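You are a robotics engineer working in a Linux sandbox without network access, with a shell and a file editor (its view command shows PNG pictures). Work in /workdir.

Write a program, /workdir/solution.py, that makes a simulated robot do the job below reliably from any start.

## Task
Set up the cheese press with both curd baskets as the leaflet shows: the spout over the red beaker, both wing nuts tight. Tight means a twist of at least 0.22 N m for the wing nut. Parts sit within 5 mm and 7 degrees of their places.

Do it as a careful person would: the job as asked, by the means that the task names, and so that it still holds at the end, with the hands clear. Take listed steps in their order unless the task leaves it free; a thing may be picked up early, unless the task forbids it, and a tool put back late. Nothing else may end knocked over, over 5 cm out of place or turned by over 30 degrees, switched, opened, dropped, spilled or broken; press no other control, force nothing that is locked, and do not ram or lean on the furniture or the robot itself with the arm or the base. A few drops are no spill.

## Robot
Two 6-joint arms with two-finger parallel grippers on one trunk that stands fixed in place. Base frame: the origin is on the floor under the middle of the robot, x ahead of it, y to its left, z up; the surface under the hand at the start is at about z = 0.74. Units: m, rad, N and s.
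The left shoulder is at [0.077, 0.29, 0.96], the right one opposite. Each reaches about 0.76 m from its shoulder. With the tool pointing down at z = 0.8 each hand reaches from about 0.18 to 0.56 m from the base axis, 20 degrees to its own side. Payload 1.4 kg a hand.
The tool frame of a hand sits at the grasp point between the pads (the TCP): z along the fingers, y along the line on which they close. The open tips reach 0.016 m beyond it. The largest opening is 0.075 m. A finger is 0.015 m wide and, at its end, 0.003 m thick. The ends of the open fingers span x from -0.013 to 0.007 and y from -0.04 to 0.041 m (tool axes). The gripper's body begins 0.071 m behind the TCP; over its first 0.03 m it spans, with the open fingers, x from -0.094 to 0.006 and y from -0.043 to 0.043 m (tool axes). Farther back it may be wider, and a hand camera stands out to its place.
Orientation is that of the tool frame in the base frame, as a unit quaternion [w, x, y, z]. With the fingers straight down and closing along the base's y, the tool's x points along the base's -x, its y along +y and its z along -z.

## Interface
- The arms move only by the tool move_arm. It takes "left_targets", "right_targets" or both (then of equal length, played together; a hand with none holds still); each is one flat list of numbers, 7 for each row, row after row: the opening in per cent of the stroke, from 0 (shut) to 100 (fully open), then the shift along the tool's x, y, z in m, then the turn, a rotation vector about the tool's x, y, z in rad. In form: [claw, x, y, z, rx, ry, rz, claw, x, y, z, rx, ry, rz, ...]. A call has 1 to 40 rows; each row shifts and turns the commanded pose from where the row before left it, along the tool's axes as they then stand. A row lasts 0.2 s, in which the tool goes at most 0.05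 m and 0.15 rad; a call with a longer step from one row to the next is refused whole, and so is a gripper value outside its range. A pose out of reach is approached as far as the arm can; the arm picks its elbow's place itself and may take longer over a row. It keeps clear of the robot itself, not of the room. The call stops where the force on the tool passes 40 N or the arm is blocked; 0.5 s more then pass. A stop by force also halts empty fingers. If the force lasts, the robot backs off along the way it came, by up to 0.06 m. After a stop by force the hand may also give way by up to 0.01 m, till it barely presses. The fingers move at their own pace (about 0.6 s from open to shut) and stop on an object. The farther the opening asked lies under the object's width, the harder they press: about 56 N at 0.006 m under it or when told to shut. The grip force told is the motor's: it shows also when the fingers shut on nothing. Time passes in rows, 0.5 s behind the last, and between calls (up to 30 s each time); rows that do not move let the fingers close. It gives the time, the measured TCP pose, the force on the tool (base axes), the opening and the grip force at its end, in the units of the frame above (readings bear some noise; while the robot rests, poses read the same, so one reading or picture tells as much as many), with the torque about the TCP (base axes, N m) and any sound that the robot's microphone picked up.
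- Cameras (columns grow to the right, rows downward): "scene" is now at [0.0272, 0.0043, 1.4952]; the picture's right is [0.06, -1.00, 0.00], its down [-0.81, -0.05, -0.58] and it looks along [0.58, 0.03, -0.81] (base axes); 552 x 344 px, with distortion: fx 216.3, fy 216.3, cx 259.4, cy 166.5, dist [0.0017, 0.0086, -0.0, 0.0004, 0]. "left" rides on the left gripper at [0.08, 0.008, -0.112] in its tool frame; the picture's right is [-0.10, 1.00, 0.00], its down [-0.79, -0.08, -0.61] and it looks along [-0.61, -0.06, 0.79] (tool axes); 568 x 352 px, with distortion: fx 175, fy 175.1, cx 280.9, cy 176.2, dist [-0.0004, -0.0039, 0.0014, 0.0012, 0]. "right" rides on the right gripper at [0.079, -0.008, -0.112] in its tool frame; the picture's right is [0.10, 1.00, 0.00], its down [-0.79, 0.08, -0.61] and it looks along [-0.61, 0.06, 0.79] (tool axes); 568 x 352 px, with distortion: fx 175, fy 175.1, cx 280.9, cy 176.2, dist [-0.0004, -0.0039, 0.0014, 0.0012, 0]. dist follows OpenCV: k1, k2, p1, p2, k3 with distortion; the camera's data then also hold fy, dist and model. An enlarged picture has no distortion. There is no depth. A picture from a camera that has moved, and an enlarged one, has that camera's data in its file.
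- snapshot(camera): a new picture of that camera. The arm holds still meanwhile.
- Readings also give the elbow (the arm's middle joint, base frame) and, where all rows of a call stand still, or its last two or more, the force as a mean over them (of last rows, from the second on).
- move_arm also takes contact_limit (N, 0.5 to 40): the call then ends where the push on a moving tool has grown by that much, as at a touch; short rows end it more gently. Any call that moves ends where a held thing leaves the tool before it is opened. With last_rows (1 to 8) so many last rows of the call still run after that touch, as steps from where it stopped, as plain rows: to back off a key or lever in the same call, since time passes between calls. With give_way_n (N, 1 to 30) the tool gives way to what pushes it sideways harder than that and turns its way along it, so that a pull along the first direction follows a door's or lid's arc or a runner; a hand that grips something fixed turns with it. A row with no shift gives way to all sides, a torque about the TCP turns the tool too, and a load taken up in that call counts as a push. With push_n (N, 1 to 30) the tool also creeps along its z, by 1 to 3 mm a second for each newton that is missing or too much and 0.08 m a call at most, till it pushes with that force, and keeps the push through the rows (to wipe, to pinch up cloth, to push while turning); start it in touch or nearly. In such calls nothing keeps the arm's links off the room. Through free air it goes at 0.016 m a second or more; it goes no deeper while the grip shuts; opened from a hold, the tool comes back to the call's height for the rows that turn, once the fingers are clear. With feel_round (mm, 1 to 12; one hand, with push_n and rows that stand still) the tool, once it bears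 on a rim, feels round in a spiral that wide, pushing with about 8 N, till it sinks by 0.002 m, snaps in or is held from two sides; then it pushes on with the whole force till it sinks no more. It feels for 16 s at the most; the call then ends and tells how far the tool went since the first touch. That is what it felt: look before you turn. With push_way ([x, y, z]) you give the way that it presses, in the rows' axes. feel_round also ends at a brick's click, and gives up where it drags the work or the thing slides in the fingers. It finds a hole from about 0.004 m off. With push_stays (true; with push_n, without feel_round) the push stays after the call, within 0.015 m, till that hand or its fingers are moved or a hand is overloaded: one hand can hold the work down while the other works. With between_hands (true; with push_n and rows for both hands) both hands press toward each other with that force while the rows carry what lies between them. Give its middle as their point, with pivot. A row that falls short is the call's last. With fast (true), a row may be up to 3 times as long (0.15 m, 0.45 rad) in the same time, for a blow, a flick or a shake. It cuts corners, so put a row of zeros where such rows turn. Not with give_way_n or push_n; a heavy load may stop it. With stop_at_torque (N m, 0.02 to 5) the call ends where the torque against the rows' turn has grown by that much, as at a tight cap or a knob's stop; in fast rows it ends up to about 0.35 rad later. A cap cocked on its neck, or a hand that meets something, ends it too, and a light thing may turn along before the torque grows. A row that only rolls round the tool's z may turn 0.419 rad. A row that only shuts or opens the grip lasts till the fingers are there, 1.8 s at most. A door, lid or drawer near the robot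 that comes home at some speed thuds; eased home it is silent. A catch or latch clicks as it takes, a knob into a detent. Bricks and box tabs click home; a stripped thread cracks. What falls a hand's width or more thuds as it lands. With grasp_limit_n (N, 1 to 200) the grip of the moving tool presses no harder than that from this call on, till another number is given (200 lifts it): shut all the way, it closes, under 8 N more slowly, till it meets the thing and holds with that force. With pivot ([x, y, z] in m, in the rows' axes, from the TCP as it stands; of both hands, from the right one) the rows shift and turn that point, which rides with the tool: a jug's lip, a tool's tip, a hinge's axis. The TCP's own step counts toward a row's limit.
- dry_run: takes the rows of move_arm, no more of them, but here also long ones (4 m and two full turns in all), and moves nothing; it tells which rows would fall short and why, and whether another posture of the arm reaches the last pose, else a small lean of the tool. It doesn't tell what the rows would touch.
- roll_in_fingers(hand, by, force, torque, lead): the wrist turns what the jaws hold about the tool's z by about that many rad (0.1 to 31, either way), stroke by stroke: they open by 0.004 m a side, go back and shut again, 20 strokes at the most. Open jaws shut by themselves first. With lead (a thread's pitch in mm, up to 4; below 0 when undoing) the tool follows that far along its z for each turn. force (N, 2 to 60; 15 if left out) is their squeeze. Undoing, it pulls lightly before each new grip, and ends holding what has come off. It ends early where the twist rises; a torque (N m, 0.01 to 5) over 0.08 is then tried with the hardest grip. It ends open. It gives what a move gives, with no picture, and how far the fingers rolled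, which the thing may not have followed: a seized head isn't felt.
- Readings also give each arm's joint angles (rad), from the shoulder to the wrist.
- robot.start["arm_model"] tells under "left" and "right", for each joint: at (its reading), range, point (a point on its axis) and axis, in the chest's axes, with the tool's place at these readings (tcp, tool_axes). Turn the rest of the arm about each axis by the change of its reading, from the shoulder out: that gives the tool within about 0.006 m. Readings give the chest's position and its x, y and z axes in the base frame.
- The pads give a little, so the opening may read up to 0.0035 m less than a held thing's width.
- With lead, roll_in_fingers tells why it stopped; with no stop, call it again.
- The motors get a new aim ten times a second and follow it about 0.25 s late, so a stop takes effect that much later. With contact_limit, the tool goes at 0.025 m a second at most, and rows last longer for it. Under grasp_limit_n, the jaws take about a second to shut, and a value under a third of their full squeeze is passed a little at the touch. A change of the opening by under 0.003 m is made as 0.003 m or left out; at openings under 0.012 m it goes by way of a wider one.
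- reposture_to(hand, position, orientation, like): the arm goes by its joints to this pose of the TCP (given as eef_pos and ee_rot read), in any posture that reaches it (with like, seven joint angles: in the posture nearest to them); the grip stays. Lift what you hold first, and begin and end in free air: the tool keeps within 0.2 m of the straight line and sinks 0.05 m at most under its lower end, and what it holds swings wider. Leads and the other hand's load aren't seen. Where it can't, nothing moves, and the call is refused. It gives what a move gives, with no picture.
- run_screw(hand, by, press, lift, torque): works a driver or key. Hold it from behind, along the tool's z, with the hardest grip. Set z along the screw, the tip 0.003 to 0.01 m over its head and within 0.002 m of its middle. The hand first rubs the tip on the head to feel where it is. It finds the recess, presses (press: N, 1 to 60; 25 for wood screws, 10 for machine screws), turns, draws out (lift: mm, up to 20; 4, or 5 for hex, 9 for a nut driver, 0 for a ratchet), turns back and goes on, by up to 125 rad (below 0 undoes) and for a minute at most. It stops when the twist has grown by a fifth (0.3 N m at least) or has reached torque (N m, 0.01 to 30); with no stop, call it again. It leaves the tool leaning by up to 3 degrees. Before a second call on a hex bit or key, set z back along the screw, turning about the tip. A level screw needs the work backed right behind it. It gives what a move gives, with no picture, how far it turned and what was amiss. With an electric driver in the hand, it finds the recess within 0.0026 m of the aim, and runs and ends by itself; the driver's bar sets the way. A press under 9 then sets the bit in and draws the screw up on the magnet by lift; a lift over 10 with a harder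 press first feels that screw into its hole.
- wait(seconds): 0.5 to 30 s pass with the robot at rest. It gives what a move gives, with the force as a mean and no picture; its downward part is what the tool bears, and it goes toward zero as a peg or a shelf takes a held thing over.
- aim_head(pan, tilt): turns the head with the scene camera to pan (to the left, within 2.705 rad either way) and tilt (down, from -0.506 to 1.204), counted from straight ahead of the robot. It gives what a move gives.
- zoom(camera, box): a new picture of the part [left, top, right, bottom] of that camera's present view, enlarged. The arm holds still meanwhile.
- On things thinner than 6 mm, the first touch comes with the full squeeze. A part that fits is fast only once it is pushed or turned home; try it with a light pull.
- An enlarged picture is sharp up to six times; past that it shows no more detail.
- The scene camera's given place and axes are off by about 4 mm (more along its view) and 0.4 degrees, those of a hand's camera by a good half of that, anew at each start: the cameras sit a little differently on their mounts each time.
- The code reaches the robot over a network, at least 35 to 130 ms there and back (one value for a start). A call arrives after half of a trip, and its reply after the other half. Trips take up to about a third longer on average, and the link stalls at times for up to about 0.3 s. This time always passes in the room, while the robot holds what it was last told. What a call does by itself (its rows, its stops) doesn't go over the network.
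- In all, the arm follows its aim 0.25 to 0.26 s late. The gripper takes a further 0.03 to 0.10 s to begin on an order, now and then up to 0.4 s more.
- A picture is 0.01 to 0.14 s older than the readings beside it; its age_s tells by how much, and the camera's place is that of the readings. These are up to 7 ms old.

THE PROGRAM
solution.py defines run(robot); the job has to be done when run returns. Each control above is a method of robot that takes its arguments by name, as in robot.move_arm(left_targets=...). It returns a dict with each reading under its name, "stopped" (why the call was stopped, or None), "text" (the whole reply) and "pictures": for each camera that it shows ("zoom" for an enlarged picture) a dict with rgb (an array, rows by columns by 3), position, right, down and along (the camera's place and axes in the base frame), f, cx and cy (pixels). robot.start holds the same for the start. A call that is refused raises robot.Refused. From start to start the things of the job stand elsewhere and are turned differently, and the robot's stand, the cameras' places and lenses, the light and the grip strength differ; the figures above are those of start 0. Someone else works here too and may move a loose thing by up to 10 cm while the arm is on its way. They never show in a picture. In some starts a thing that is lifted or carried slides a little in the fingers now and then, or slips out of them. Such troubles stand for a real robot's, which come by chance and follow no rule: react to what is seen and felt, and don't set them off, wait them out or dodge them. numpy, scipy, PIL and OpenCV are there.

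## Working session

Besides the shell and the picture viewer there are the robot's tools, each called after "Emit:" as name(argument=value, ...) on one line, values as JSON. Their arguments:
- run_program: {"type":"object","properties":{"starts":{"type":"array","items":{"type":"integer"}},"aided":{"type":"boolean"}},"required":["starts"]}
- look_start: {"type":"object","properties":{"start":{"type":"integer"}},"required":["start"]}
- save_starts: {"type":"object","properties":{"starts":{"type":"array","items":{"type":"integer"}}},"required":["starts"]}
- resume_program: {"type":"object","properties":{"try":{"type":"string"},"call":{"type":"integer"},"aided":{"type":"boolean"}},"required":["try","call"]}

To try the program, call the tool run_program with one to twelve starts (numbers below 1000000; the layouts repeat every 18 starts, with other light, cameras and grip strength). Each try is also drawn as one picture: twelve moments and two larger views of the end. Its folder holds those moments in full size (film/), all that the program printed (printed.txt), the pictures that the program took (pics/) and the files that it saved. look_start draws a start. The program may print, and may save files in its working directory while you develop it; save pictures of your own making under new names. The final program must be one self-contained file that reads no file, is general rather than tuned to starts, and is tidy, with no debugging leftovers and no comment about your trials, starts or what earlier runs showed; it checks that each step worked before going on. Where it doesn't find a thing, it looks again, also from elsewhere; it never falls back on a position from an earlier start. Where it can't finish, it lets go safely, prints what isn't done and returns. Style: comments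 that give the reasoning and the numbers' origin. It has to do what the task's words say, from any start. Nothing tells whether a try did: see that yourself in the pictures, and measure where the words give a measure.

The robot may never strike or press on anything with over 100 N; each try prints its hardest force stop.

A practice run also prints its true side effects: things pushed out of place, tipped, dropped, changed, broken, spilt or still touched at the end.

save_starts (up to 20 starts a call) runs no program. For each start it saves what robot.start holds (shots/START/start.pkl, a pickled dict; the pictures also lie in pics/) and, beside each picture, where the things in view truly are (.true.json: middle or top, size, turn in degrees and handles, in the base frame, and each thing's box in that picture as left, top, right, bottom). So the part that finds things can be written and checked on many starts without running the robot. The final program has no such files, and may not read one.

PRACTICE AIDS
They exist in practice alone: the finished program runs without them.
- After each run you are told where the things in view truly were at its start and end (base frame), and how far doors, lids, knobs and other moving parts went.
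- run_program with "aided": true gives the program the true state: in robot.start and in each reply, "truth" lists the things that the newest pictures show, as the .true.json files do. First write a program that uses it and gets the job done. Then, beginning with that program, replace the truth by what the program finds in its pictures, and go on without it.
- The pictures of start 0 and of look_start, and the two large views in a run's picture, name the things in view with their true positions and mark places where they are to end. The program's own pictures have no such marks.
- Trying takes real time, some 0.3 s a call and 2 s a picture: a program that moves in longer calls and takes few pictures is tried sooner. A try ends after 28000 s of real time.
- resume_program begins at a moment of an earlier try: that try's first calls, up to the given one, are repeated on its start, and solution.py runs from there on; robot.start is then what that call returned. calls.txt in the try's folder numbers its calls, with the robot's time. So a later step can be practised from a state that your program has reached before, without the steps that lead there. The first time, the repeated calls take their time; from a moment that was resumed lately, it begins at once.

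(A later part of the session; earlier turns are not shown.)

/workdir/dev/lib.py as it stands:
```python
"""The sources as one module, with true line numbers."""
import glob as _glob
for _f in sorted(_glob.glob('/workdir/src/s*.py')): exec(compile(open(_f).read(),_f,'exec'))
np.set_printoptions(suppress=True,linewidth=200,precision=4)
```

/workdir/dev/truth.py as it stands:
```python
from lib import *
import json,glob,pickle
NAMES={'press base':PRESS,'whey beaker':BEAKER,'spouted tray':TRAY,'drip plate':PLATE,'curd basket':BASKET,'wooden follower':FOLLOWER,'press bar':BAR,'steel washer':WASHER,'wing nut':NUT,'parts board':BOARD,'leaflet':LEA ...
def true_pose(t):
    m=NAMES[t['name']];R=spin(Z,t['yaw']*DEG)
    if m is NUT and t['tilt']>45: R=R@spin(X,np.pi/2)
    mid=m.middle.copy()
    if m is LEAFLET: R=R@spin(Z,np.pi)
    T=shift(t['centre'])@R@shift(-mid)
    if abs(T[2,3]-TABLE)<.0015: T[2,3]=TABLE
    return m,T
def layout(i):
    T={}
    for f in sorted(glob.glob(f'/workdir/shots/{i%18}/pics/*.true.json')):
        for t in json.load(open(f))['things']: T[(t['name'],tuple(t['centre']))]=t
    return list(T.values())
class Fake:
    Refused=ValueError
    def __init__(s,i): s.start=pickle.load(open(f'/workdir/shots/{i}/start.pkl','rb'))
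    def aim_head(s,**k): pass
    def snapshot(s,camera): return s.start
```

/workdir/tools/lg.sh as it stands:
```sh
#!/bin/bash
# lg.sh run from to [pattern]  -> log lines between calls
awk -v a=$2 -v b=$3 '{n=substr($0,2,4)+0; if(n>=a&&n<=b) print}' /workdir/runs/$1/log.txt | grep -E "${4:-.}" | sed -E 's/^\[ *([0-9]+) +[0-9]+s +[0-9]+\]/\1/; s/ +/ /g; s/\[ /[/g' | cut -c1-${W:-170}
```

```bash
cd /workdir; for s in 2 13; do W=170 tools/lg.sh 031_start$s 0 3000 "==|>> (move|lose|put|peek|draw)|!!|STOP|SOUND" | sed -E 's/ true \[.*//; s/ @ .*//' | grep -E "wing|!!|bar|washer|draw|STOP|SOUND"| head -24; echo; done
```

```text
139 >> peek wing nut
463 >> draw_near [0.3664 0.1157 0.7399]
463 >> move bar [0.422 -0.353 0.74 ] right pinch 0 cost 2.1 lean 45>45 to press [0.367 0.116 0.926]
574 == moved bar off seat [-0.9 -0.1 0.5] [-0.4 -0.2 -179.9] | est-true [0.5 2.7 0.3]
574 >> move washer [0.376 -0.194 0.748] left pinch 1 cost 5.9 lean 35>35 to press [0.456 0.113 0.943]
626 == moved washer off seat [0.8 -0.4 0.7] [0.2 0.1 -140. ] | est-true [0. 2.5 -0.2]
626 >> move washer [0.423 -0.196 0.748] right pinch 1 cost 5.6 lean 30>30 to press [0.28 0.118 0.944]
677 == moved washer off seat [0.4 0.5 -0.4] [0. -0.1 -80.1] | est-true [0.5 2.5 -0.4]
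677 >> move wing nut [0.601 -0.116 0.748] right pinch 0 cost 3.0 lean 40>-50 to press [0.456 0.113 0.951]
739 == moved wing nut off seat [0.3 0.3 1.4] [-0.1 0. 15.6] | est-true [0.4 1.7 -0.2]
1023 >> move wing nut [0.178 0.04 0.748] left pinch 1 cost 3.1 lean -20>-20 to chassis [0.341 0.384 0.748]
1178 !! TROUBLE the wing nut does not go into its place
1315 !! TROUBLE the wing nut does not go into its place
1446 !! TROUBLE the wing nut does not go into its place
1617 !! TROUBLE the wing nut does not go into its place
1782 !! TROUBLE the wing nut does not go into its place
1950 !! TROUBLE the wing nut does not go into its place
2106 !! TROUBLE the wing nut does not go into its place

444 >> draw_near [0.5341 0.1054 0.7398]
465 >> move bar [0.446 -0.468 0.74 ] right pinch 0 cost 0.3 lean -0>0 to chassis [0.385 -0.09 0.74 ]
503 == moved bar off seat [-0.5 0.6 -0. ] [-0.2 -0. -179.9] | est-true [-0.8 7.4 -0. ]
503 >> move bar [0.385 -0.09 0.74 ] left pinch 0 cost 1.3 lean 30>30 to press [0.501 0.107 0.927]
567 == moved bar off seat [-0.2 0.4 -0.7] [0.2 0.6 179.9] | est-true [0.4 7.2 -0.5]
567 >> move washer [0.548 -0.263 0.756] right pinch 0 cost 2.4 lean 35>35 to press [0.414 0.116 0.945]
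661 == moved washer off seat [-0.2 0.1 -0.2] [-0.1 0.1 -0. ] | est-true [-0.1 6.7 0.6]
661 >> move washer [0.501 -0.262 0.756] right pinch 0 cost 3.7 lean 50>60 to press [0.589 0.098 0.944]
764 == moved washer off seat [-1. -0.5 0.2] [0.1 -0.2 100.4] | est-true [0.6 7.1 -0.8]
764 >> move wing nut [0.343 -0.274 0.748] right pinch 0 cost 0.4 lean -0>0 to chassis [0.38 -0.139 0.748]
804 == moved wing nut off seat [-2.3 -0. 0.8] [-0.3 0.1 16.2] | est-true [-1.5 5.7 0.4]
804 >> move wing nut [0.38 -0.137 0.748] right pinch 0 cost 2.4 lean -30>60 to press [0.591 0.098 0.951]
880 STOPPED stopped in row 1 (right hand): the held thing left the tool; the commanded pose is now the measured one
880 SOUND heard: thud
880 !! TROUBLE the right arm was stopped in row 1 (right hand): the held thing left the tool; the commanded pose is now the measured one
880 >> lose wing nut
896 >> peek wing nut
946 >> move wing nut [0.667 -0.309 0.748] right pinch 0 cost 1.9 lean 35>35 to chassis [0.371 -0.08 0.748]
962 !! TROUBLE the fingers met something on their way round the wing nut
967 >> lose wing nut
978 >> move wing nut [0.667 -0.309 0.748] right pinch 0 cost 3.2 lean 35>35 to chassis [0.479 -0.33 0.748]
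1123 !! TROUBLE the wing nut does not go into its place
1265 !! TROUBLE the wing nut does not go into its place
1392 !! TROUBLE the wing nut does not go into its place
```

```bash
cd /workdir && wc -l src/*.py dev/hooks.py dev/lib.py
```

```text
    34 src/s0_head.py
    88 src/s1_geometry.py
   177 src/s2_shapes.py
   113 src/s3_belief.py
   291 src/s4_arm.py
   213 src/s5_vision.py
   221 src/s6_world.py
   183 src/s6x_search.py
   159 src/s7_grasps.py
   104 src/s8_swing.py
   527 src/s9_job.py
   150 dev/hooks.py
     4 dev/lib.py
  2264 total
```

```bash
cd /workdir && cat src/s0_head.py src/s1_geometry.py src/s2_shapes.py src/s3_belief.py
```

```text
"""Sets up the cheese press in the leaflet's order.

The arms' readings are degrees off, while the parts fit within a millimetre.  So the program
keeps one Kalman filter over the arms' errors, the cameras' mounts and every part's pose, and
feeds it with edge-model fits from enlarged pictures.  Contact is sensed as lag: the soft arm
falls behind its command when something bears it.

Poses are 4x4 matrices, in metres and radians.  The parts' sizes are written in millimetres;
they were measured in enlarged pictures of the parts.
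"""
from contextlib import contextmanager, suppress

import cv2
import numpy as np
from scipy.linalg import block_diag
from scipy.sparse.csgraph import dijkstra
from scipy.spatial import ConvexHull
from scipy.spatial.transform import Rotation

MM = 1e-3
DEG = np.pi / 180
X, Y, Z = range(3)
TABLE = 0.74    # height of the table top, from the task
RANDOM = np.random.default_rng(0)   # all searches draw from this, so a run can be repeated


class Trouble(Exception):
    """A step did not work out."""


class Slip(Trouble):
    """What the fingers held has left them."""


# ---------------------------------------------------------------------------- poses

def shift(offset):
    """The pose (or poses) that only shifts."""
    offset = np.asarray(offset, float)
    pose = np.zeros(offset.shape[:-1] + (4, 4)) + np.eye(4)
    pose[..., :3, 3] = offset
    return pose


def rise(height):
    """The pose (or poses) that only shifts along z."""
    return shift(np.multiply.outer(height, [0, 0, 1]))


def spin(axis, angle):
    """The pose (or poses) that only turns about X, Y or Z."""
    angle = np.asarray(angle, float)
    i, j = (axis + 1) % 3, (axis + 2) % 3
    pose = np.zeros(angle.shape + (4, 4)) + np.eye(4)
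    pose[..., i, i] = pose[..., j, j] = np.cos(angle)
    pose[..., j, i] = np.sin(angle)
    pose[..., i, j] = -np.sin(angle)
    return pose


def nudge(step):
    """The pose (or poses) of a step: three numbers of shift, then a rotation vector."""
    step = np.asarray(step, float)
    pose = shift(step[..., :3])
    turns = Rotation.from_rotvec(step[..., 3:].reshape(-1, 3))
    pose[..., :3, :3] = turns.as_matrix().reshape(step.shape[:-1] + (3, 3))
    return pose


def inverse(pose):
    back = np.zeros_like(pose) + np.eye(4)
    back[..., :3, :3] = np.swapaxes(pose[..., :3, :3], -1, -2)
    back[..., :3, 3:] = -back[..., :3, :3] @ pose[..., :3, 3:]
    return back


def gap(start, end):
    """The step that leads from start to end, in start's axes."""
    between = inverse(start) @ end
    turn = Rotation.from_matrix(between[..., :3, :3]).as_rotvec()
    return np.concatenate([between[..., :3, 3], turn], -1)


def carry(pose, points):
    """Points given in the pose's axes, in the axes that the pose is given in."""
    points = np.asarray(points, float)
    if points.ndim == 1:
        return pose[..., :3, :3] @ points + pose[..., :3, 3]
    return points @ np.swapaxes(pose[..., :3, :3], -1, -2) + pose[..., None, :3, 3]


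def adjoint(pose):
    """Takes a small step in the pose's axes to the same step in the outer axes."""
    turn = pose[:3, :3]
    matrix = block_diag(turn, turn)
    matrix[:3, 3:] = np.cross(pose[:3, 3], turn.T).T
    return matrix


def length(vector):
    return np.sqrt(np.einsum('...i,...i->...', vector, vector))


def heading(pose):
    """Angle of the pose's x axis, seen from above."""
    return np.arctan2(pose[..., 1, 0], pose[..., 0, 0])


def tilt(pose):
    """Angle between the pose's z axis and the vertical."""
    return np.arccos(np.clip(pose[..., 2, 2], -1, 1))


def upright(pose, height):
    """The pose with its tilt taken out, set at the given height."""
    return shift([pose[0, 3], pose[1, 3], height]) @ spin(Z, heading(pose))


def wrapped(angle, period=2 * np.pi):
    return (angle + period / 2) % period - period / 2


# ---------------------------------------------------------------------------- shapes
# A part is a list of tubes and prisms.  Each gives the edges that a camera would see, tells
# which points it hides from an eye, and how far points are from it.

SKIN = 0.3 * MM     # a shape is shrunk by this much when hiding, so that its own edges show


def shares(span, spacing, least):
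    """Evenly spread shares of a span, about the spacing apart."""
    count = max(least, int(span / spacing))
    return (np.arange(count) + 0.5) / count


class Tube:
    """An upright tube, or a cylinder if inner is 0.  Sizes are given in mm."""

    def __init__(self, outer, inner, low, high, at=(0, 0), shows='top mouth foot sides'):
        self.outer, self.inner, self.low, self.high = np.multiply([outer, inner, low, high], MM)
        self.at = np.array([*at, 0]) * MM
        self.shows = shows

    def edges(self, eye, spacing):
        angle = 2 * np.pi * shares(2 * np.pi * self.outer, spacing, 16)
        out = np.stack([np.cos(angle), np.sin(angle), 0 * angle], 1)
        circles = (('top', self.outer, self.high), ('mouth', self.inner, self.high),
                   ('foot', self.outer, self.low), ('throat', self.inner, self.low))
        edges = [(self.at + radius * out + [0, 0, z], out[:, [1, 0, 2]] * [-1, 1, 0])
                 for name, radius, z in circles if radius and name in self.shows]
        if 'sides' in self.shows:
            x, y, _ = eye - self.at
            z = self.low + (self.high - self.low) * shares(self.high - self.low, spacing, 2)
            for side in (-1, 1):
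                graze = np.arctan2(y, x) + side * np.arccos(min(1, self.outer / np.hypot(x, y)))
                foot = self.at + self.outer * np.array([np.cos(graze), np.sin(graze), 0])
                edges.append((foot + np.outer(z, [0, 0, 1]), np.tile([0, 0, 1.], (len(z), 1))))
        return edges

    def hides(self, points, eye):
        start, ray = points - self.at, eye - points
        climb = np.where(np.abs(ray[:, 2]) < 1e-9, 1e-9, ray[:, 2])
        ends = (np.array([[self.low + SKIN], [self.high - SKIN]]) - start[:, 2]) / climb
        run = (ray[:, :2] ** 2).sum(1) + 1e-12
        nearest = -(start[:, :2] * ray[:, :2]).sum(1) / run
        miss = (start[:, :2] ** 2).sum(1) - nearest ** 2 * run

        def half_chord(radius):
            return np.sqrt(np.maximum(radius ** 2 - miss, 0) / run)

        wall = half_chord(self.outer - SKIN)
        enter = np.maximum(np.maximum(ends.min(0), nearest - wall), 0)
        leave = np.minimum(np.minimum(ends.max(0), nearest + wall), 1)
        bore = half_chord(self.inner + SKIN) if self.inner else 0
        return (leave > enter) & ((enter < nearest - bore) | (leave > nearest + bore))

    def distance(self, points):
        radius = length(points[:, :2] - self.at[:2])
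        across = np.maximum(radius - self.outer, self.inner - radius if self.inner else -1)
        along = np.maximum(points[:, 2] - self.high, self.low - points[:, 2])
        return (np.hypot(np.maximum(across, 0), np.maximum(along, 0))
                + np.minimum(np.maximum(across, along), 0))


class Prism:
    """A convex outline swept along an axis from low to high.  Sizes are given in mm."""

    def __init__(self, outline, low, high, axis=Z, shows=True):
        outline, n = np.array(outline, float), len(outline)
        corners = np.concatenate([np.insert(outline, axis, end, 1) for end in (low, high)]) * MM
        self.faces = np.unique(ConvexHull(corners).equations.round(9), axis=0)
        self.lines = [(corners[a], corners[b] - corners[a]) for i in range(n * shows)
                      for a, b in ((i, (i + 1) % n), (n + i, n + (i + 1) % n), (i, n + i))]
        self.corners = corners

    def edges(self, eye, spacing):
        edges = []
        for start, run in self.lines:
            points = start + np.outer(shares(length(run), spacing, 1), run)
            edges.append((points, np.tile(run / length(run), (len(points), 1))))
        return edges

    def hides(self, points, eye):
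        height = points @ self.faces[:, :3].T + self.faces[:, 3] + SKIN
        climb = (eye - points) @ self.faces[:, :3].T
        crossing = -height / np.where(np.abs(climb) < 1e-12, 1e-12, climb)
        enter = np.where(climb < 0, crossing, 0).max(1).clip(0)
        return enter < np.where(climb >= 0, crossing, 1).min(1).clip(None, 1)

    def distance(self, points):
        return (points @ self.faces[:, :3].T + self.faces[:, 3]).max(1)


def box(x0, x1, y0, y1, z0, z1, **options):
    return Prism([(x0, y0), (x1, y0), (x1, y1), (x0, y1)], z0, z1, **options)


class Model:
    """The shapes of one kind of part, with a ball round them all for quick tests.

    rough (mm) is how far its edges may lie off the true ones.
    """

    def __init__(self, name, shapes, mass=0.0, rough=0.15):
        self.name, self.shapes, self.mass, self.rough = name, shapes, mass, rough * MM
        hull = np.concatenate([shape.corners if isinstance(shape, Prism) else shape.at + [
            (shape.outer * np.cos(angle), shape.outer * np.sin(angle), z)
            for angle in np.arange(16) * np.pi / 8 for z in (shape.low, shape.high)]
            for shape in shapes])
        self.hull = hull
        self.round = all(isinstance(shape, Tube) for shape in shapes)
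        self.middle = (hull.min(0) + hull.max(0)) / 2
        self.radius = length(hull - self.middle).max()
        self.height = hull[:, 2].max()
        points = RANDOM.uniform(hull.min(0), hull.max(0), (5000, 3))
        self.inside = points[self.distance(points) < 0][:80]

    def outline(self, eye, f):
        """Points on the edges that the part itself leaves in view, their tangents and edges.

        They lie about 6 pixels apart in a picture of focal length f.
        """
        spacing = max(6 * self.distance(eye[None])[0] / f, 0.7 * MM)
        edges = [edge for shape in self.shapes for edge in shape.edges(eye, spacing)]
        points, tangents = (np.concatenate(column) for column in zip(*edges))
        number = np.repeat(np.arange(len(edges)), [len(edge[0]) for edge in edges])
        seen = ~self.hides(points, eye)
        return points[seen], tangents[seen], number[seen]

    def hides(self, points, eye):
        return np.any([shape.hides(points, eye) for shape in self.shapes], 0)

    def distance(self, points):
        return np.min([shape.distance(points) for shape in self.shapes], 0)


# Each part's origin lies under its middle.  The press has its rods along x and the beaker's
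# ring toward -y; the tray has its spout toward -y; the nut has its wings along x.
ROD_X, ROD_TOP, RING_Y, PLINTH, PEDESTAL = 88, 223, -82.7, 22, 58
WING = [(8.2, 1.4), (12, 2.1), (21.9, 11.1), (21.9, 19.9), (18.1, 23), (12.9, 21), (6.9, 11.4)]
PRESS = Model('press', [
    box(-112, 112, -118, 70, 4, PLINTH),
    Tube(56, 0, PLINTH, PEDESTAL),
    Tube(27, 23, PLINTH, 24.2, at=(0, RING_Y), shows='top mouth'),
    *[Tube(3.8, 0, PLINTH, 63, at=(x, y), shows='sides') for x in (-42.7, 42.7)
      for y in (-42.7, 42.7)],
    *[Tube(3.8, 0, 30, ROD_TOP - 1.5, at=(x, 0), shows='sides') for x in (-ROD_X, ROD_X)],
    *[Tube(2.9, 0, ROD_TOP - 1.5, ROD_TOP, at=(x, 0), shows='top')
      for x in (-ROD_X, ROD_X)]])
BEAKER = Model('beaker', [Tube(22, 18.9, 1, 32), Tube(21, 0, 0, 3, shows='')], 0.03)
TRAY = Model('tray', [Tube(55, 52.4, 1.6, 18, shows='top mouth foot'),
                      Tube(53, 0, 0, 4, shows=''), box(-9, 9, -76, -54, 3, 11.6)], 0.1)
PLATE = Model('drip plate', [Tube(55, 52.4, 8.5, 25, shows='top mouth foot'),
                             Tube(53, 0, 7, 11, shows=''), Tube(26, 23, 0, 7, shows='')], 0.12)
BASKET = Model('basket', [Tube(48, 45.4, 50.4, 52, shows='top'),
                          Tube(48, 43.9, 1.4, 50.4, shows='mouth foot sides'),
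                          Tube(44, 0, 0, 28, shows='top')], 0.25)
FOLLOWER = Model('follower', [Tube(42.5, 0, 2, 11, shows='top foot'),
                              Tube(22, 0, 0, 30.5, shows=''), Tube(22, 0, 11, 12, shows='foot'),
                              Tube(20.4, 0, 30.5, 32, shows='top')], 0.06)
BAR = Model('bar', [box(-108, 108, -17, 17, 0, 18),
                    *[Tube(4.7, 0, 17, 18, at=(x, 0), shows='top')
                      for x in (-ROD_X, ROD_X)]], 0.08)
WASHER = Model('washer', [Tube(12, 4.5, 0, 2, shows='top mouth')])
NUT = Model('wing nut', [Tube(8.35, 4.2, 0, 11.1),
                         *[Prism(np.multiply(WING, [side, 1]), -1.85, 1.85, axis=Y)
                           for side in (-1, 1)]])
# All that will stand on the pedestal in the end.
STACK = Model('stack', [Tube(55, 0, PEDESTAL, 186), box(-108, 108, -17, 17, 186, 204)])
RAILS = (25, 72)
BOARD = Model('parts board', [box(-22, 22, -95, 95, 0, 8),
                              *[box(-20, 20, y - 4.2, y + 4.2, 8, 16) for y in RAILS]], rough=0.5)
LEAFLET = Model('leaflet', [Prism([(-140, 0), (53, 0), (0, 265)], -210, 210, axis=X)], rough=3)
# The grey plate that carries the shoulders, in the base frame above the table's height.
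# The middle of its front edge serves as a landmark.
CHASSIS = Model('chassis', [box(-400, 162.5, -432, 432, 56, 120, shows=False),
                            box(162.3, 162.5, -200, 200, 119.8, 120)], rough=1)


# ---------------------------------------------------------------------------- belief

class Belief:
    """One Kalman filter over everything that is known only roughly.

    Its members hold their own estimates; each gives pose(), jacobian() (the small step of that
    pose, in the base frame, for each of the filter's numbers) and correct(step).
    """

    def __init__(self):
        self.cov = np.zeros((0, 0))
        self.members = []

    def enrol(self, member, sigma):
        first = len(self.cov)
        self.cov = block_diag(self.cov, np.diag(np.square(sigma)))
        self.members.append(member)
        return slice(first, len(self.cov))

    def fade(self, slots, keep, doubt):
        """Keeps a share of what is known of these numbers and adds fresh doubt (a covariance)."""
        self.cov[slots, :] *= keep
        self.cov[:, slots] *= keep
        self.cov[slots, slots] += doubt

    def relative(self, observer, thing):
        """The thing's pose in the observer's axes, and its jacobian in the thing's axes."""
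        pose = thing.pose()
        jacobian = adjoint(inverse(pose)) @ (thing.jacobian() - observer.jacobian())
        return inverse(observer.pose()) @ pose, jacobian

    def doubt(self, observer, thing):
        jacobian = self.relative(observer, thing)[1]
        return jacobian @ self.cov @ jacobian.T

    def fuse(self, observer, thing, seen, information, pull):
        """Takes in a fit: the relative pose seen, its information, and the edges' pull there."""
        taken = np.zeros(len(self.cov))
        for _ in range(3):      # repeated, since the first corrections are some degrees large
            expected, jacobian = self.relative(observer, thing)
            spread = self.cov @ jacobian.T
            gain = spread @ np.linalg.inv(np.eye(6) + information @ jacobian @ spread)
            step = gain @ (information @ (gap(expected, seen) + jacobian @ taken) + pull) - taken
            for member in self.members:
                member.correct(step[member.slots])
            taken += step
        self.cov -= gain @ information @ spread.T
        self.cov = (self.cov + self.cov.T) / 2


def sigmas(across, height, tipping, turning):
    """Six standard deviations of a pose from four, given in mm and degrees."""
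    return np.array([across * MM] * 2 + [height * MM] + [tipping * DEG] * 2 + [turning * DEG])


class Frame:
    """A pose relative to a parent (None: the base frame), as a member of the belief."""

    def __init__(self, belief, parent, local, sigma):
        self.belief, self.parent, self.local = belief, parent, local
        self.slots = belief.enrol(self, sigma)

    def pose(self):
        return self.parent.pose() @ self.local if self.parent else self.local

    def jacobian(self):
        jacobian = self.parent.jacobian() if self.parent else np.zeros((6, len(self.belief.cov)))
        jacobian[:, self.slots] += adjoint(self.pose())
        return jacobian

    def correct(self, step):
        self.local = self.local @ nudge(step)

    def put(self, parent, pose, doubt):
        """Starts afresh from this pose in the base frame, from now on riding on the parent."""
        self.parent = parent
        self.local = inverse(parent.pose()) @ pose if parent else pose
        self.belief.fade(self.slots, 0, doubt)

    def loosen(self, doubt):
        self.belief.fade(self.slots, 1, doubt)


class Thing(Frame):
    def __init__(self, belief, model, pose):
        super().__init__(belief, None, pose, np.zeros(6))
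        self.model = model

    def lies(self):
        return tilt(self.pose()) > 60 * DEG

    def level(self):
        """Its pose for grasping: a nut on its side rocks, but the fingers have to stay level."""
        pose = self.pose()
        if not self.lies():
            return pose
        return pose @ spin(Z, -np.arctan(pose[2, 0] / pose[2, 1]))

    def doubts(self, across, height, tipping, turning):
        """The covariance, in its own axes, for sigmas() about its middle in the base's axes."""
        pose = self.pose()
        spread = adjoint(inverse(pose) @ shift(carry(pose, self.model.middle))) * sigmas(
            across, height, tipping, turning)
        if self.model.round:    # its turn cannot be seen, so it is left as it is
            spread[5] = 0
        return spread @ spread.T

    def rests(self, across, turning):
        """The doubts of a part that rests on a level surface."""
        rocking = np.diag([0, 0, 0, 0, 0, 10 * DEG * self.lies()]) ** 2
        return self.doubts(across, 0.3, 2 if self.lies() else 0.3, turning) + rocking
```

```bash
cd /workdir && cat src/s4_arm.py
```

```text
# ---------------------------------------------------------------------------- arms
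# Links and ranges are those of robot.start["arm_model"], counted alike for both arms, and with
# the third, fourth and fifth joint at zero when the forearm is level and the tool points down.

UPPER_ARM, FOREARM, FOREARM_KINK, WRIST_DROP, SHOULDER_OUT = 0.264, 0.245, 0.06, 0.074, 0.02
DOWN = spin(Y, np.pi)
WRIST_TO_TOOL = shift([-0.044, 0, -0.1663]) @ DOWN
LINKS = shift([[0, 0, 0], [SHOULDER_OUT, 0, 0], [0, 0, UPPER_ARM], [FOREARM, 0, FOREARM_KINK],
               [0, 0, -WRIST_DROP], [0, 0, 0]])
AXES = (Z, Y, Y, Y, X, Z)
# The elbow is straight at -1.33.  Beyond -0.9 it gains under 1 cm of reach, but the tool jumps.
LOWEST = np.array([-2.58, -1.535, -0.9, -3.106, -1.535, -2.059])
HIGHEST = np.array([2.58, 2.059, 1.483, -0.035, 1.535, 2.059])
LEVERS = np.array([0.45, 0.45, 0.35, 0.2, 0.17, 0.08])     # the hand's way per radian, roughly
STIFFNESS = np.array([90, 90, 90, 10, 10, 10])      # N m per radian, from pressing on the table
STROKE = 0.075


def link_poses(foot, joints):
    """The six links' poses and the tool's, for one set of joint angles or many."""
    poses = [foot]
    for index, (link, axis) in enumerate(zip(LINKS, AXES)):
        poses.append(poses[-1] @ link @ spin(axis, joints[..., index]))
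    return poses[1:] + [poses[-1] @ WRIST_TO_TOOL]


def joints_for(foot, tool):
    """The joint angles for tool poses; out of reach, the elbow comes out straight."""
    wrist = inverse(foot) @ tool @ inverse(WRIST_TO_TOOL)
    swing = np.arctan2(wrist[..., 1, 3], wrist[..., 0, 3])
    wrist = spin(Z, -swing) @ wrist
    pitch = np.arctan2(wrist[..., 0, 2], wrist[..., 2, 2])
    side = -np.arcsin(np.clip(wrist[..., 1, 2], -1, 1))
    roll = heading(spin(X, -side) @ spin(Y, -pitch) @ wrist)
    out = wrist[..., 0, 3] - SHOULDER_OUT + WRIST_DROP * np.sin(pitch)
    up = wrist[..., 2, 3] + WRIST_DROP * np.cos(pitch)
    span, forearm = np.hypot(out, up), np.hypot(FOREARM, FOREARM_KINK)
    cosine = (UPPER_ARM ** 2 + span ** 2 - forearm ** 2) / (2 * UPPER_ARM * span)
    shoulder = np.arctan2(out, up) - np.arccos(np.clip(cosine, -1, 1))
    slope = np.arctan2(FOREARM_KINK, FOREARM) - np.arctan2(
        up - UPPER_ARM * np.cos(shoulder), out - UPPER_ARM * np.sin(shoulder))
    return np.stack([swing, shoulder, slope - shoulder, pitch - slope, side, roll], -1)


def leeway(joints):
    """How far the joints are from the ends of their ranges; negative beyond them."""
    return np.minimum(joints - LOWEST, HIGHEST - joints).min(-1)


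def travel_cost(start, end):
    return length((end - start) * LEVERS)


def sag_pattern(joints):
    """How gravity's bending of the joints varies with the posture, for five unknown amounts."""
    slope = joints[..., 1] + joints[..., 2]
    pitch = slope + joints[..., 3]
    pattern = np.zeros(joints.shape + (5,))
    pattern[..., 1, 0] = np.sin(joints[..., 1])
    pattern[..., 1, 1] = pattern[..., 2, 2] = np.cos(slope)
    pattern[..., 3, 3] = np.sin(pitch)
    pattern[..., 4, 4] = np.sin(joints[..., 4]) * np.cos(pitch)
    return pattern


def finger_balls():
    """Balls (x, y, z, radius) that fill the finger on the +y side when the hand is shut.

    In pictures the finger is a wedge: one edge straight at x = 7 mm, the other slanting.
    """
    balls = []
    for z in (14.5, 9, 3, -5, -14, -25, -37, -50, -62):
        radius = np.interp(z, [-55, -14, 16], [24, 6.5, 3]) / 2
        back = np.interp(z, [-56, -45, -30, -5, 16], [-94, -66, -47, -24, -8]) + radius
        count = int((7 - radius - back) / (5 + radius)) + 2
        balls += [(x, radius, z, radius) for x in np.linspace(back, 7 - radius, count)]
    return np.array(balls) * MM


FINGER = finger_balls()
# The gripper's body, its motor, the camera's stalk and the camera, in the tool's axes.
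PALM = np.array([(x, y, -80, 17) for x in (-80, -56, -32, -8) for y in (-30, 0, 30)]
                + [(-44, 0, z, 33) for z in (-110, -140)]
                + [(x, 0, -128, 9) for x in (0, 20, 40, 60)] + [(91, 0, -126, 22)]) * MM
# Wrist, forearm and upper arm, by the number of the link that they ride on.  The shoulder can
# hide things but not hit them, so its balls are apart.
LIMBS = [(3, np.array([(0, 0, -74, 40), (65, 0, -70, 42), (40, 0, -20, 38)]) * MM),
         (2, np.array([(x, 0, 55, 45) for x in (40, 90, 140, 195, 245)]) * MM),
         (1, np.array([(0, 0, z, 50) for z in (198, 264)]) * MM)]
SHOULDER = [(1, np.array([(0, 0, z, 55) for z in (0, 66, 132)]) * MM)]
# The fingertips' corners in the tool's axes, and the middle of the pads just behind them.
TIP_CORNERS = np.array([(7, 0, 16), (-8, 0, 16)]) * MM
PAD = np.array([0, 0, 9]) * MM
PLAY = np.array([1.5, 1.5, 1.5, 2.5, 2.5, 2.5]) * 1e-3   # backlash and flex, per joint
MOST_LEAD = sigmas(6, 6, 1, 1)      # friction holds the tool this far off at most


def hand_balls(width):
    finger = FINGER + [0, width / 2, 0, 0]
    return np.concatenate([finger, finger * [1, -1, 1, 1], PALM])


class Arm:
    """One arm: what its readings mean, and how to move it.

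    The true joint angles are the readings plus an offset, sag and play; the foot is off too.
    All poses that go in and out are true ones.
    """

    def __init__(self, robot, belief, side):
        self.robot, self.belief, self.side = robot, belief, side
        self.sign = 1 if side == 'left' else -1
        self.foot = shift([0.06, 0.3 * self.sign, 0.96])
        self.errors = np.zeros(20)
        self.offset, self.sag, self.foot_error, self.play = np.split(self.errors, [6, 11, 14])
        self.slots = belief.enrol(self, np.r_[[1 * DEG] * 3, [3.5 * DEG] * 3, [0.004] * 5,
                                              [12 * MM] * 3, PLAY])
        self.joints = None
        self.read(robot.start)
        self.command = self.reading     # the pose last commanded, in the readings' terms
        self.lead = np.zeros(6)         # a step added to the tool's aim, to make up for friction
        self.opening = self.width
        self.held = None                # the part in the fingers
        self.way = None                 # how the last part was to be taken, till the hand is clear

    @contextmanager
    def as_if_at(self, joints):
        here, self.joints = self.joints, joints
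        yield
        self.joints = here

    def read(self, reply):
        w, x, y, z = reply[self.side + '_ee_rot']
        reading = shift(reply[self.side + '_eef_pos'])
        reading[:3, :3] = Rotation.from_quat([x, y, z, w]).as_matrix()
        self.width = reply[self.side + '_width']
        self.squeeze = reply[self.side + '_grasp_force']
        self.wrench = np.r_[reply[self.side + '_force'], reply[self.side + '_moment']]
        self.stand_at(reading)

    def stand_at(self, reading):
        """Takes a new reading.  What is known of the play is lost over about a radian's travel."""
        joints = joints_for(self.foot, reading)
        if self.joints is not None:
            keep = np.exp(-length(joints - self.joints))
            self.play *= keep
            self.belief.fade(slice(self.slots.stop - 6, self.slots.stop), keep,
                             np.diag(PLAY ** 2 * (1 - keep ** 2)))
        self.reading, self.joints = reading, joints

    def bend(self, joints):
        return self.offset + self.play + sag_pattern(joints) @ self.sag

    def links(self, joints):
        return link_poses(shift(self.foot_error) @ self.foot, joints + self.bend(joints))

    def solve(self, tool):
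        """The joint readings at which the tool truly has these poses."""
        joints = joints_for(shift(self.foot_error) @ self.foot, tool)
        return joints - self.bend(joints - self.offset)

    def pose(self):
        return self.links(self.joints)[-1]

    def jacobian(self):
        screws = np.stack([adjoint(link)[:, 3 + axis]
                           for link, axis in zip(self.links(self.joints), AXES)], 1)
        jacobian = np.zeros((6, len(self.belief.cov)))
        jacobian[:, self.slots] = np.hstack([screws, screws @ sag_pattern(self.joints),
                                             np.eye(6, 3), screws])
        return jacobian

    def correct(self, step):
        self.errors += step

    def balls(self, joints, width, limbs=LIMBS):
        """Centres and radii of the balls that fill the hand and the arm."""
        links = self.links(joints)
        groups = [(links[-1], hand_balls(width))] + [(links[i], balls) for i, balls in limbs]
        return (np.concatenate([carry(pose, balls[:, :3]) for pose, balls in groups], -2),
                np.concatenate([balls[:, 3] for _, balls in groups]))

    def droop(self, joints):
        """How far the soft joints yield to the weight of what the hand holds."""
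        if not self.held:
            return 0
        *links, tool = self.links(joints)
        load = carry(tool @ self.held.local, self.held.model.middle)
        levers = [np.cross(link[..., :3, axis], load - link[..., :3, 3])[..., 2]
                  for link, axis in zip(links, AXES)]
        return -9.81 * self.held.model.mass * np.stack(levers, -1) / STIFFNESS

    def send(self, joints, **options):
        """Plays these joint readings as rows.  A stop by force or a block is a trouble."""
        joints = np.asarray(joints)
        poses = link_poses(self.foot, joints - self.droop(joints))[-1] @ nudge(self.lead)
        for first in range(0, len(poses), 40):
            part = poses[first:first + 40]
            steps = gap(np.concatenate([[self.command], part[:-1]]), part)
            rows = np.insert(steps, 0, 100 * np.clip(self.opening / STROKE, 0, 1), 1)
            reply = self.robot.move_arm(**{self.side + '_targets': rows.ravel().tolist()},
                                        **options)
            self.command = part[-1]
            self.read(reply)
            if reply['stopped']:
                self.command = self.reading
                self.lead[:] = 0
                kind = Slip if 'left the tool' in reply['stopped'] else Trouble
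                raise kind(f'the {self.side} arm was {reply["stopped"]}')

    def aim(self):
        """The joint readings that were last asked for."""
        joints = joints_for(self.foot, self.command @ inverse(nudge(self.lead)))
        return joints + self.droop(joints + self.droop(joints))

    def follow(self, path, stride):
        """Moves through joint readings, with at most stride (one value a leg) to a row."""
        path = np.concatenate([[self.aim()], path])
        tools = link_poses(self.foot, path)[-1]
        legs = gap(tools[:-1], tools[1:])
        rows = np.maximum(length(legs[:, :3]) / stride, length(legs[:, 3:]) / np.minimum(
            0.12, 10 * np.asarray(stride)))
        clock = np.r_[0, np.cumsum(rows + 1e-9)]
        ticks = np.linspace(0, clock[-1], int(clock[-1]) + 2)[1:]
        self.send(np.stack([np.interp(ticks, clock, angles) for angles in path.T], 1))

    def sweep(self, tools, stride):
        """Moves the tool through these poses."""
        path = self.solve(tools)
        if np.any(path < LOWEST - [0, 0, 0.25, 0, 0, 0] - 0.02) or np.any(path > HIGHEST + 0.02):
            raise Trouble(f'the {self.side} arm cannot reach that far')
        self.follow(path, stride)

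    def glide(self, tool, stride=8 * MM):
        """Moves the tool in a straight line."""
        start = self.links(self.aim())[-1]
        step = gap(start, tool)
        count = int(length(step[:3]) / 0.01 + length(step[3:]) / 0.05) + 1
        self.sweep(start @ nudge(np.outer(np.arange(1, count + 1) / count, step)), stride)

    def miss(self, tool, point):
        """From where the point (tool axes) is to where it would be with the tool at this pose."""
        return carry(tool, point) - carry(self.pose(), point)

    def steer(self, tool, point, onward=0.0, free=False):
        """One step of aiming past friction: takes up most of the miss.

        Except in free air the height is left alone, so that the aim does not wind up against
        what bears the tool.
        """
        level = rise(0 if free else self.miss(tool, point)[2]) @ self.pose()
        self.lead += 0.7 * gap(level, tool)
        self.lead = self.lead.clip(-MOST_LEAD, MOST_LEAD)
        self.send([self.solve(rise(onward) @ tool)])

    def settle(self, tool, point=PAD, within=0.5 * MM, tries=6):
        """Moves to the pose and steers till the point is over its place, at about its height."""
        self.glide(tool)
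        for _ in range(tries):
            miss, turn = self.miss(tool, point), length(gap(self.pose(), tool)[3:])
            off_height = abs(miss[2]) > within + 1.5 * MM
            if length(miss[:2]) < within and turn < 15 * within and not off_height:
                break
            self.steer(tool, point, free=off_height)

    def lower(self, tool, point=PAD, stride=3 * MM, push=4 * MM, guided=False):
        """Sinks to the pose unless something bears the tool first; returns the height left.

        The tool is steered on the way, unless the work itself guides it.  It is borne when it
        stalls although the aim has gone on by push (0.75 N a millimetre) beyond the 3 mm that
        friction lets it trail.
        """
        aim = carry(self.links(self.aim())[-1], point)[2] - carry(tool, point)[2]
        above = -self.miss(tool, point)[2]
        stalled = 0
        while above > 0.5 * MM and (stalled < push or above - aim < 3 * MM + push):
            step = np.clip(above, 1.5 * MM, stride)
            if guided:
                self.send([self.solve(rise(aim - step) @ tool)])
            else:
                self.steer(rise(aim) @ tool, point, -step)
            aim, before, above = aim - step, above, -self.miss(tool, point)[2]
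            stalled = stalled + step if before - above < 0.4 * step else 0
        return above

    def grip(self, opening, **options):
        """Opens or shuts the fingers where they are, and waits for them."""
        self.opening = opening
        self.send([self.aim()] * 2, **options)
```

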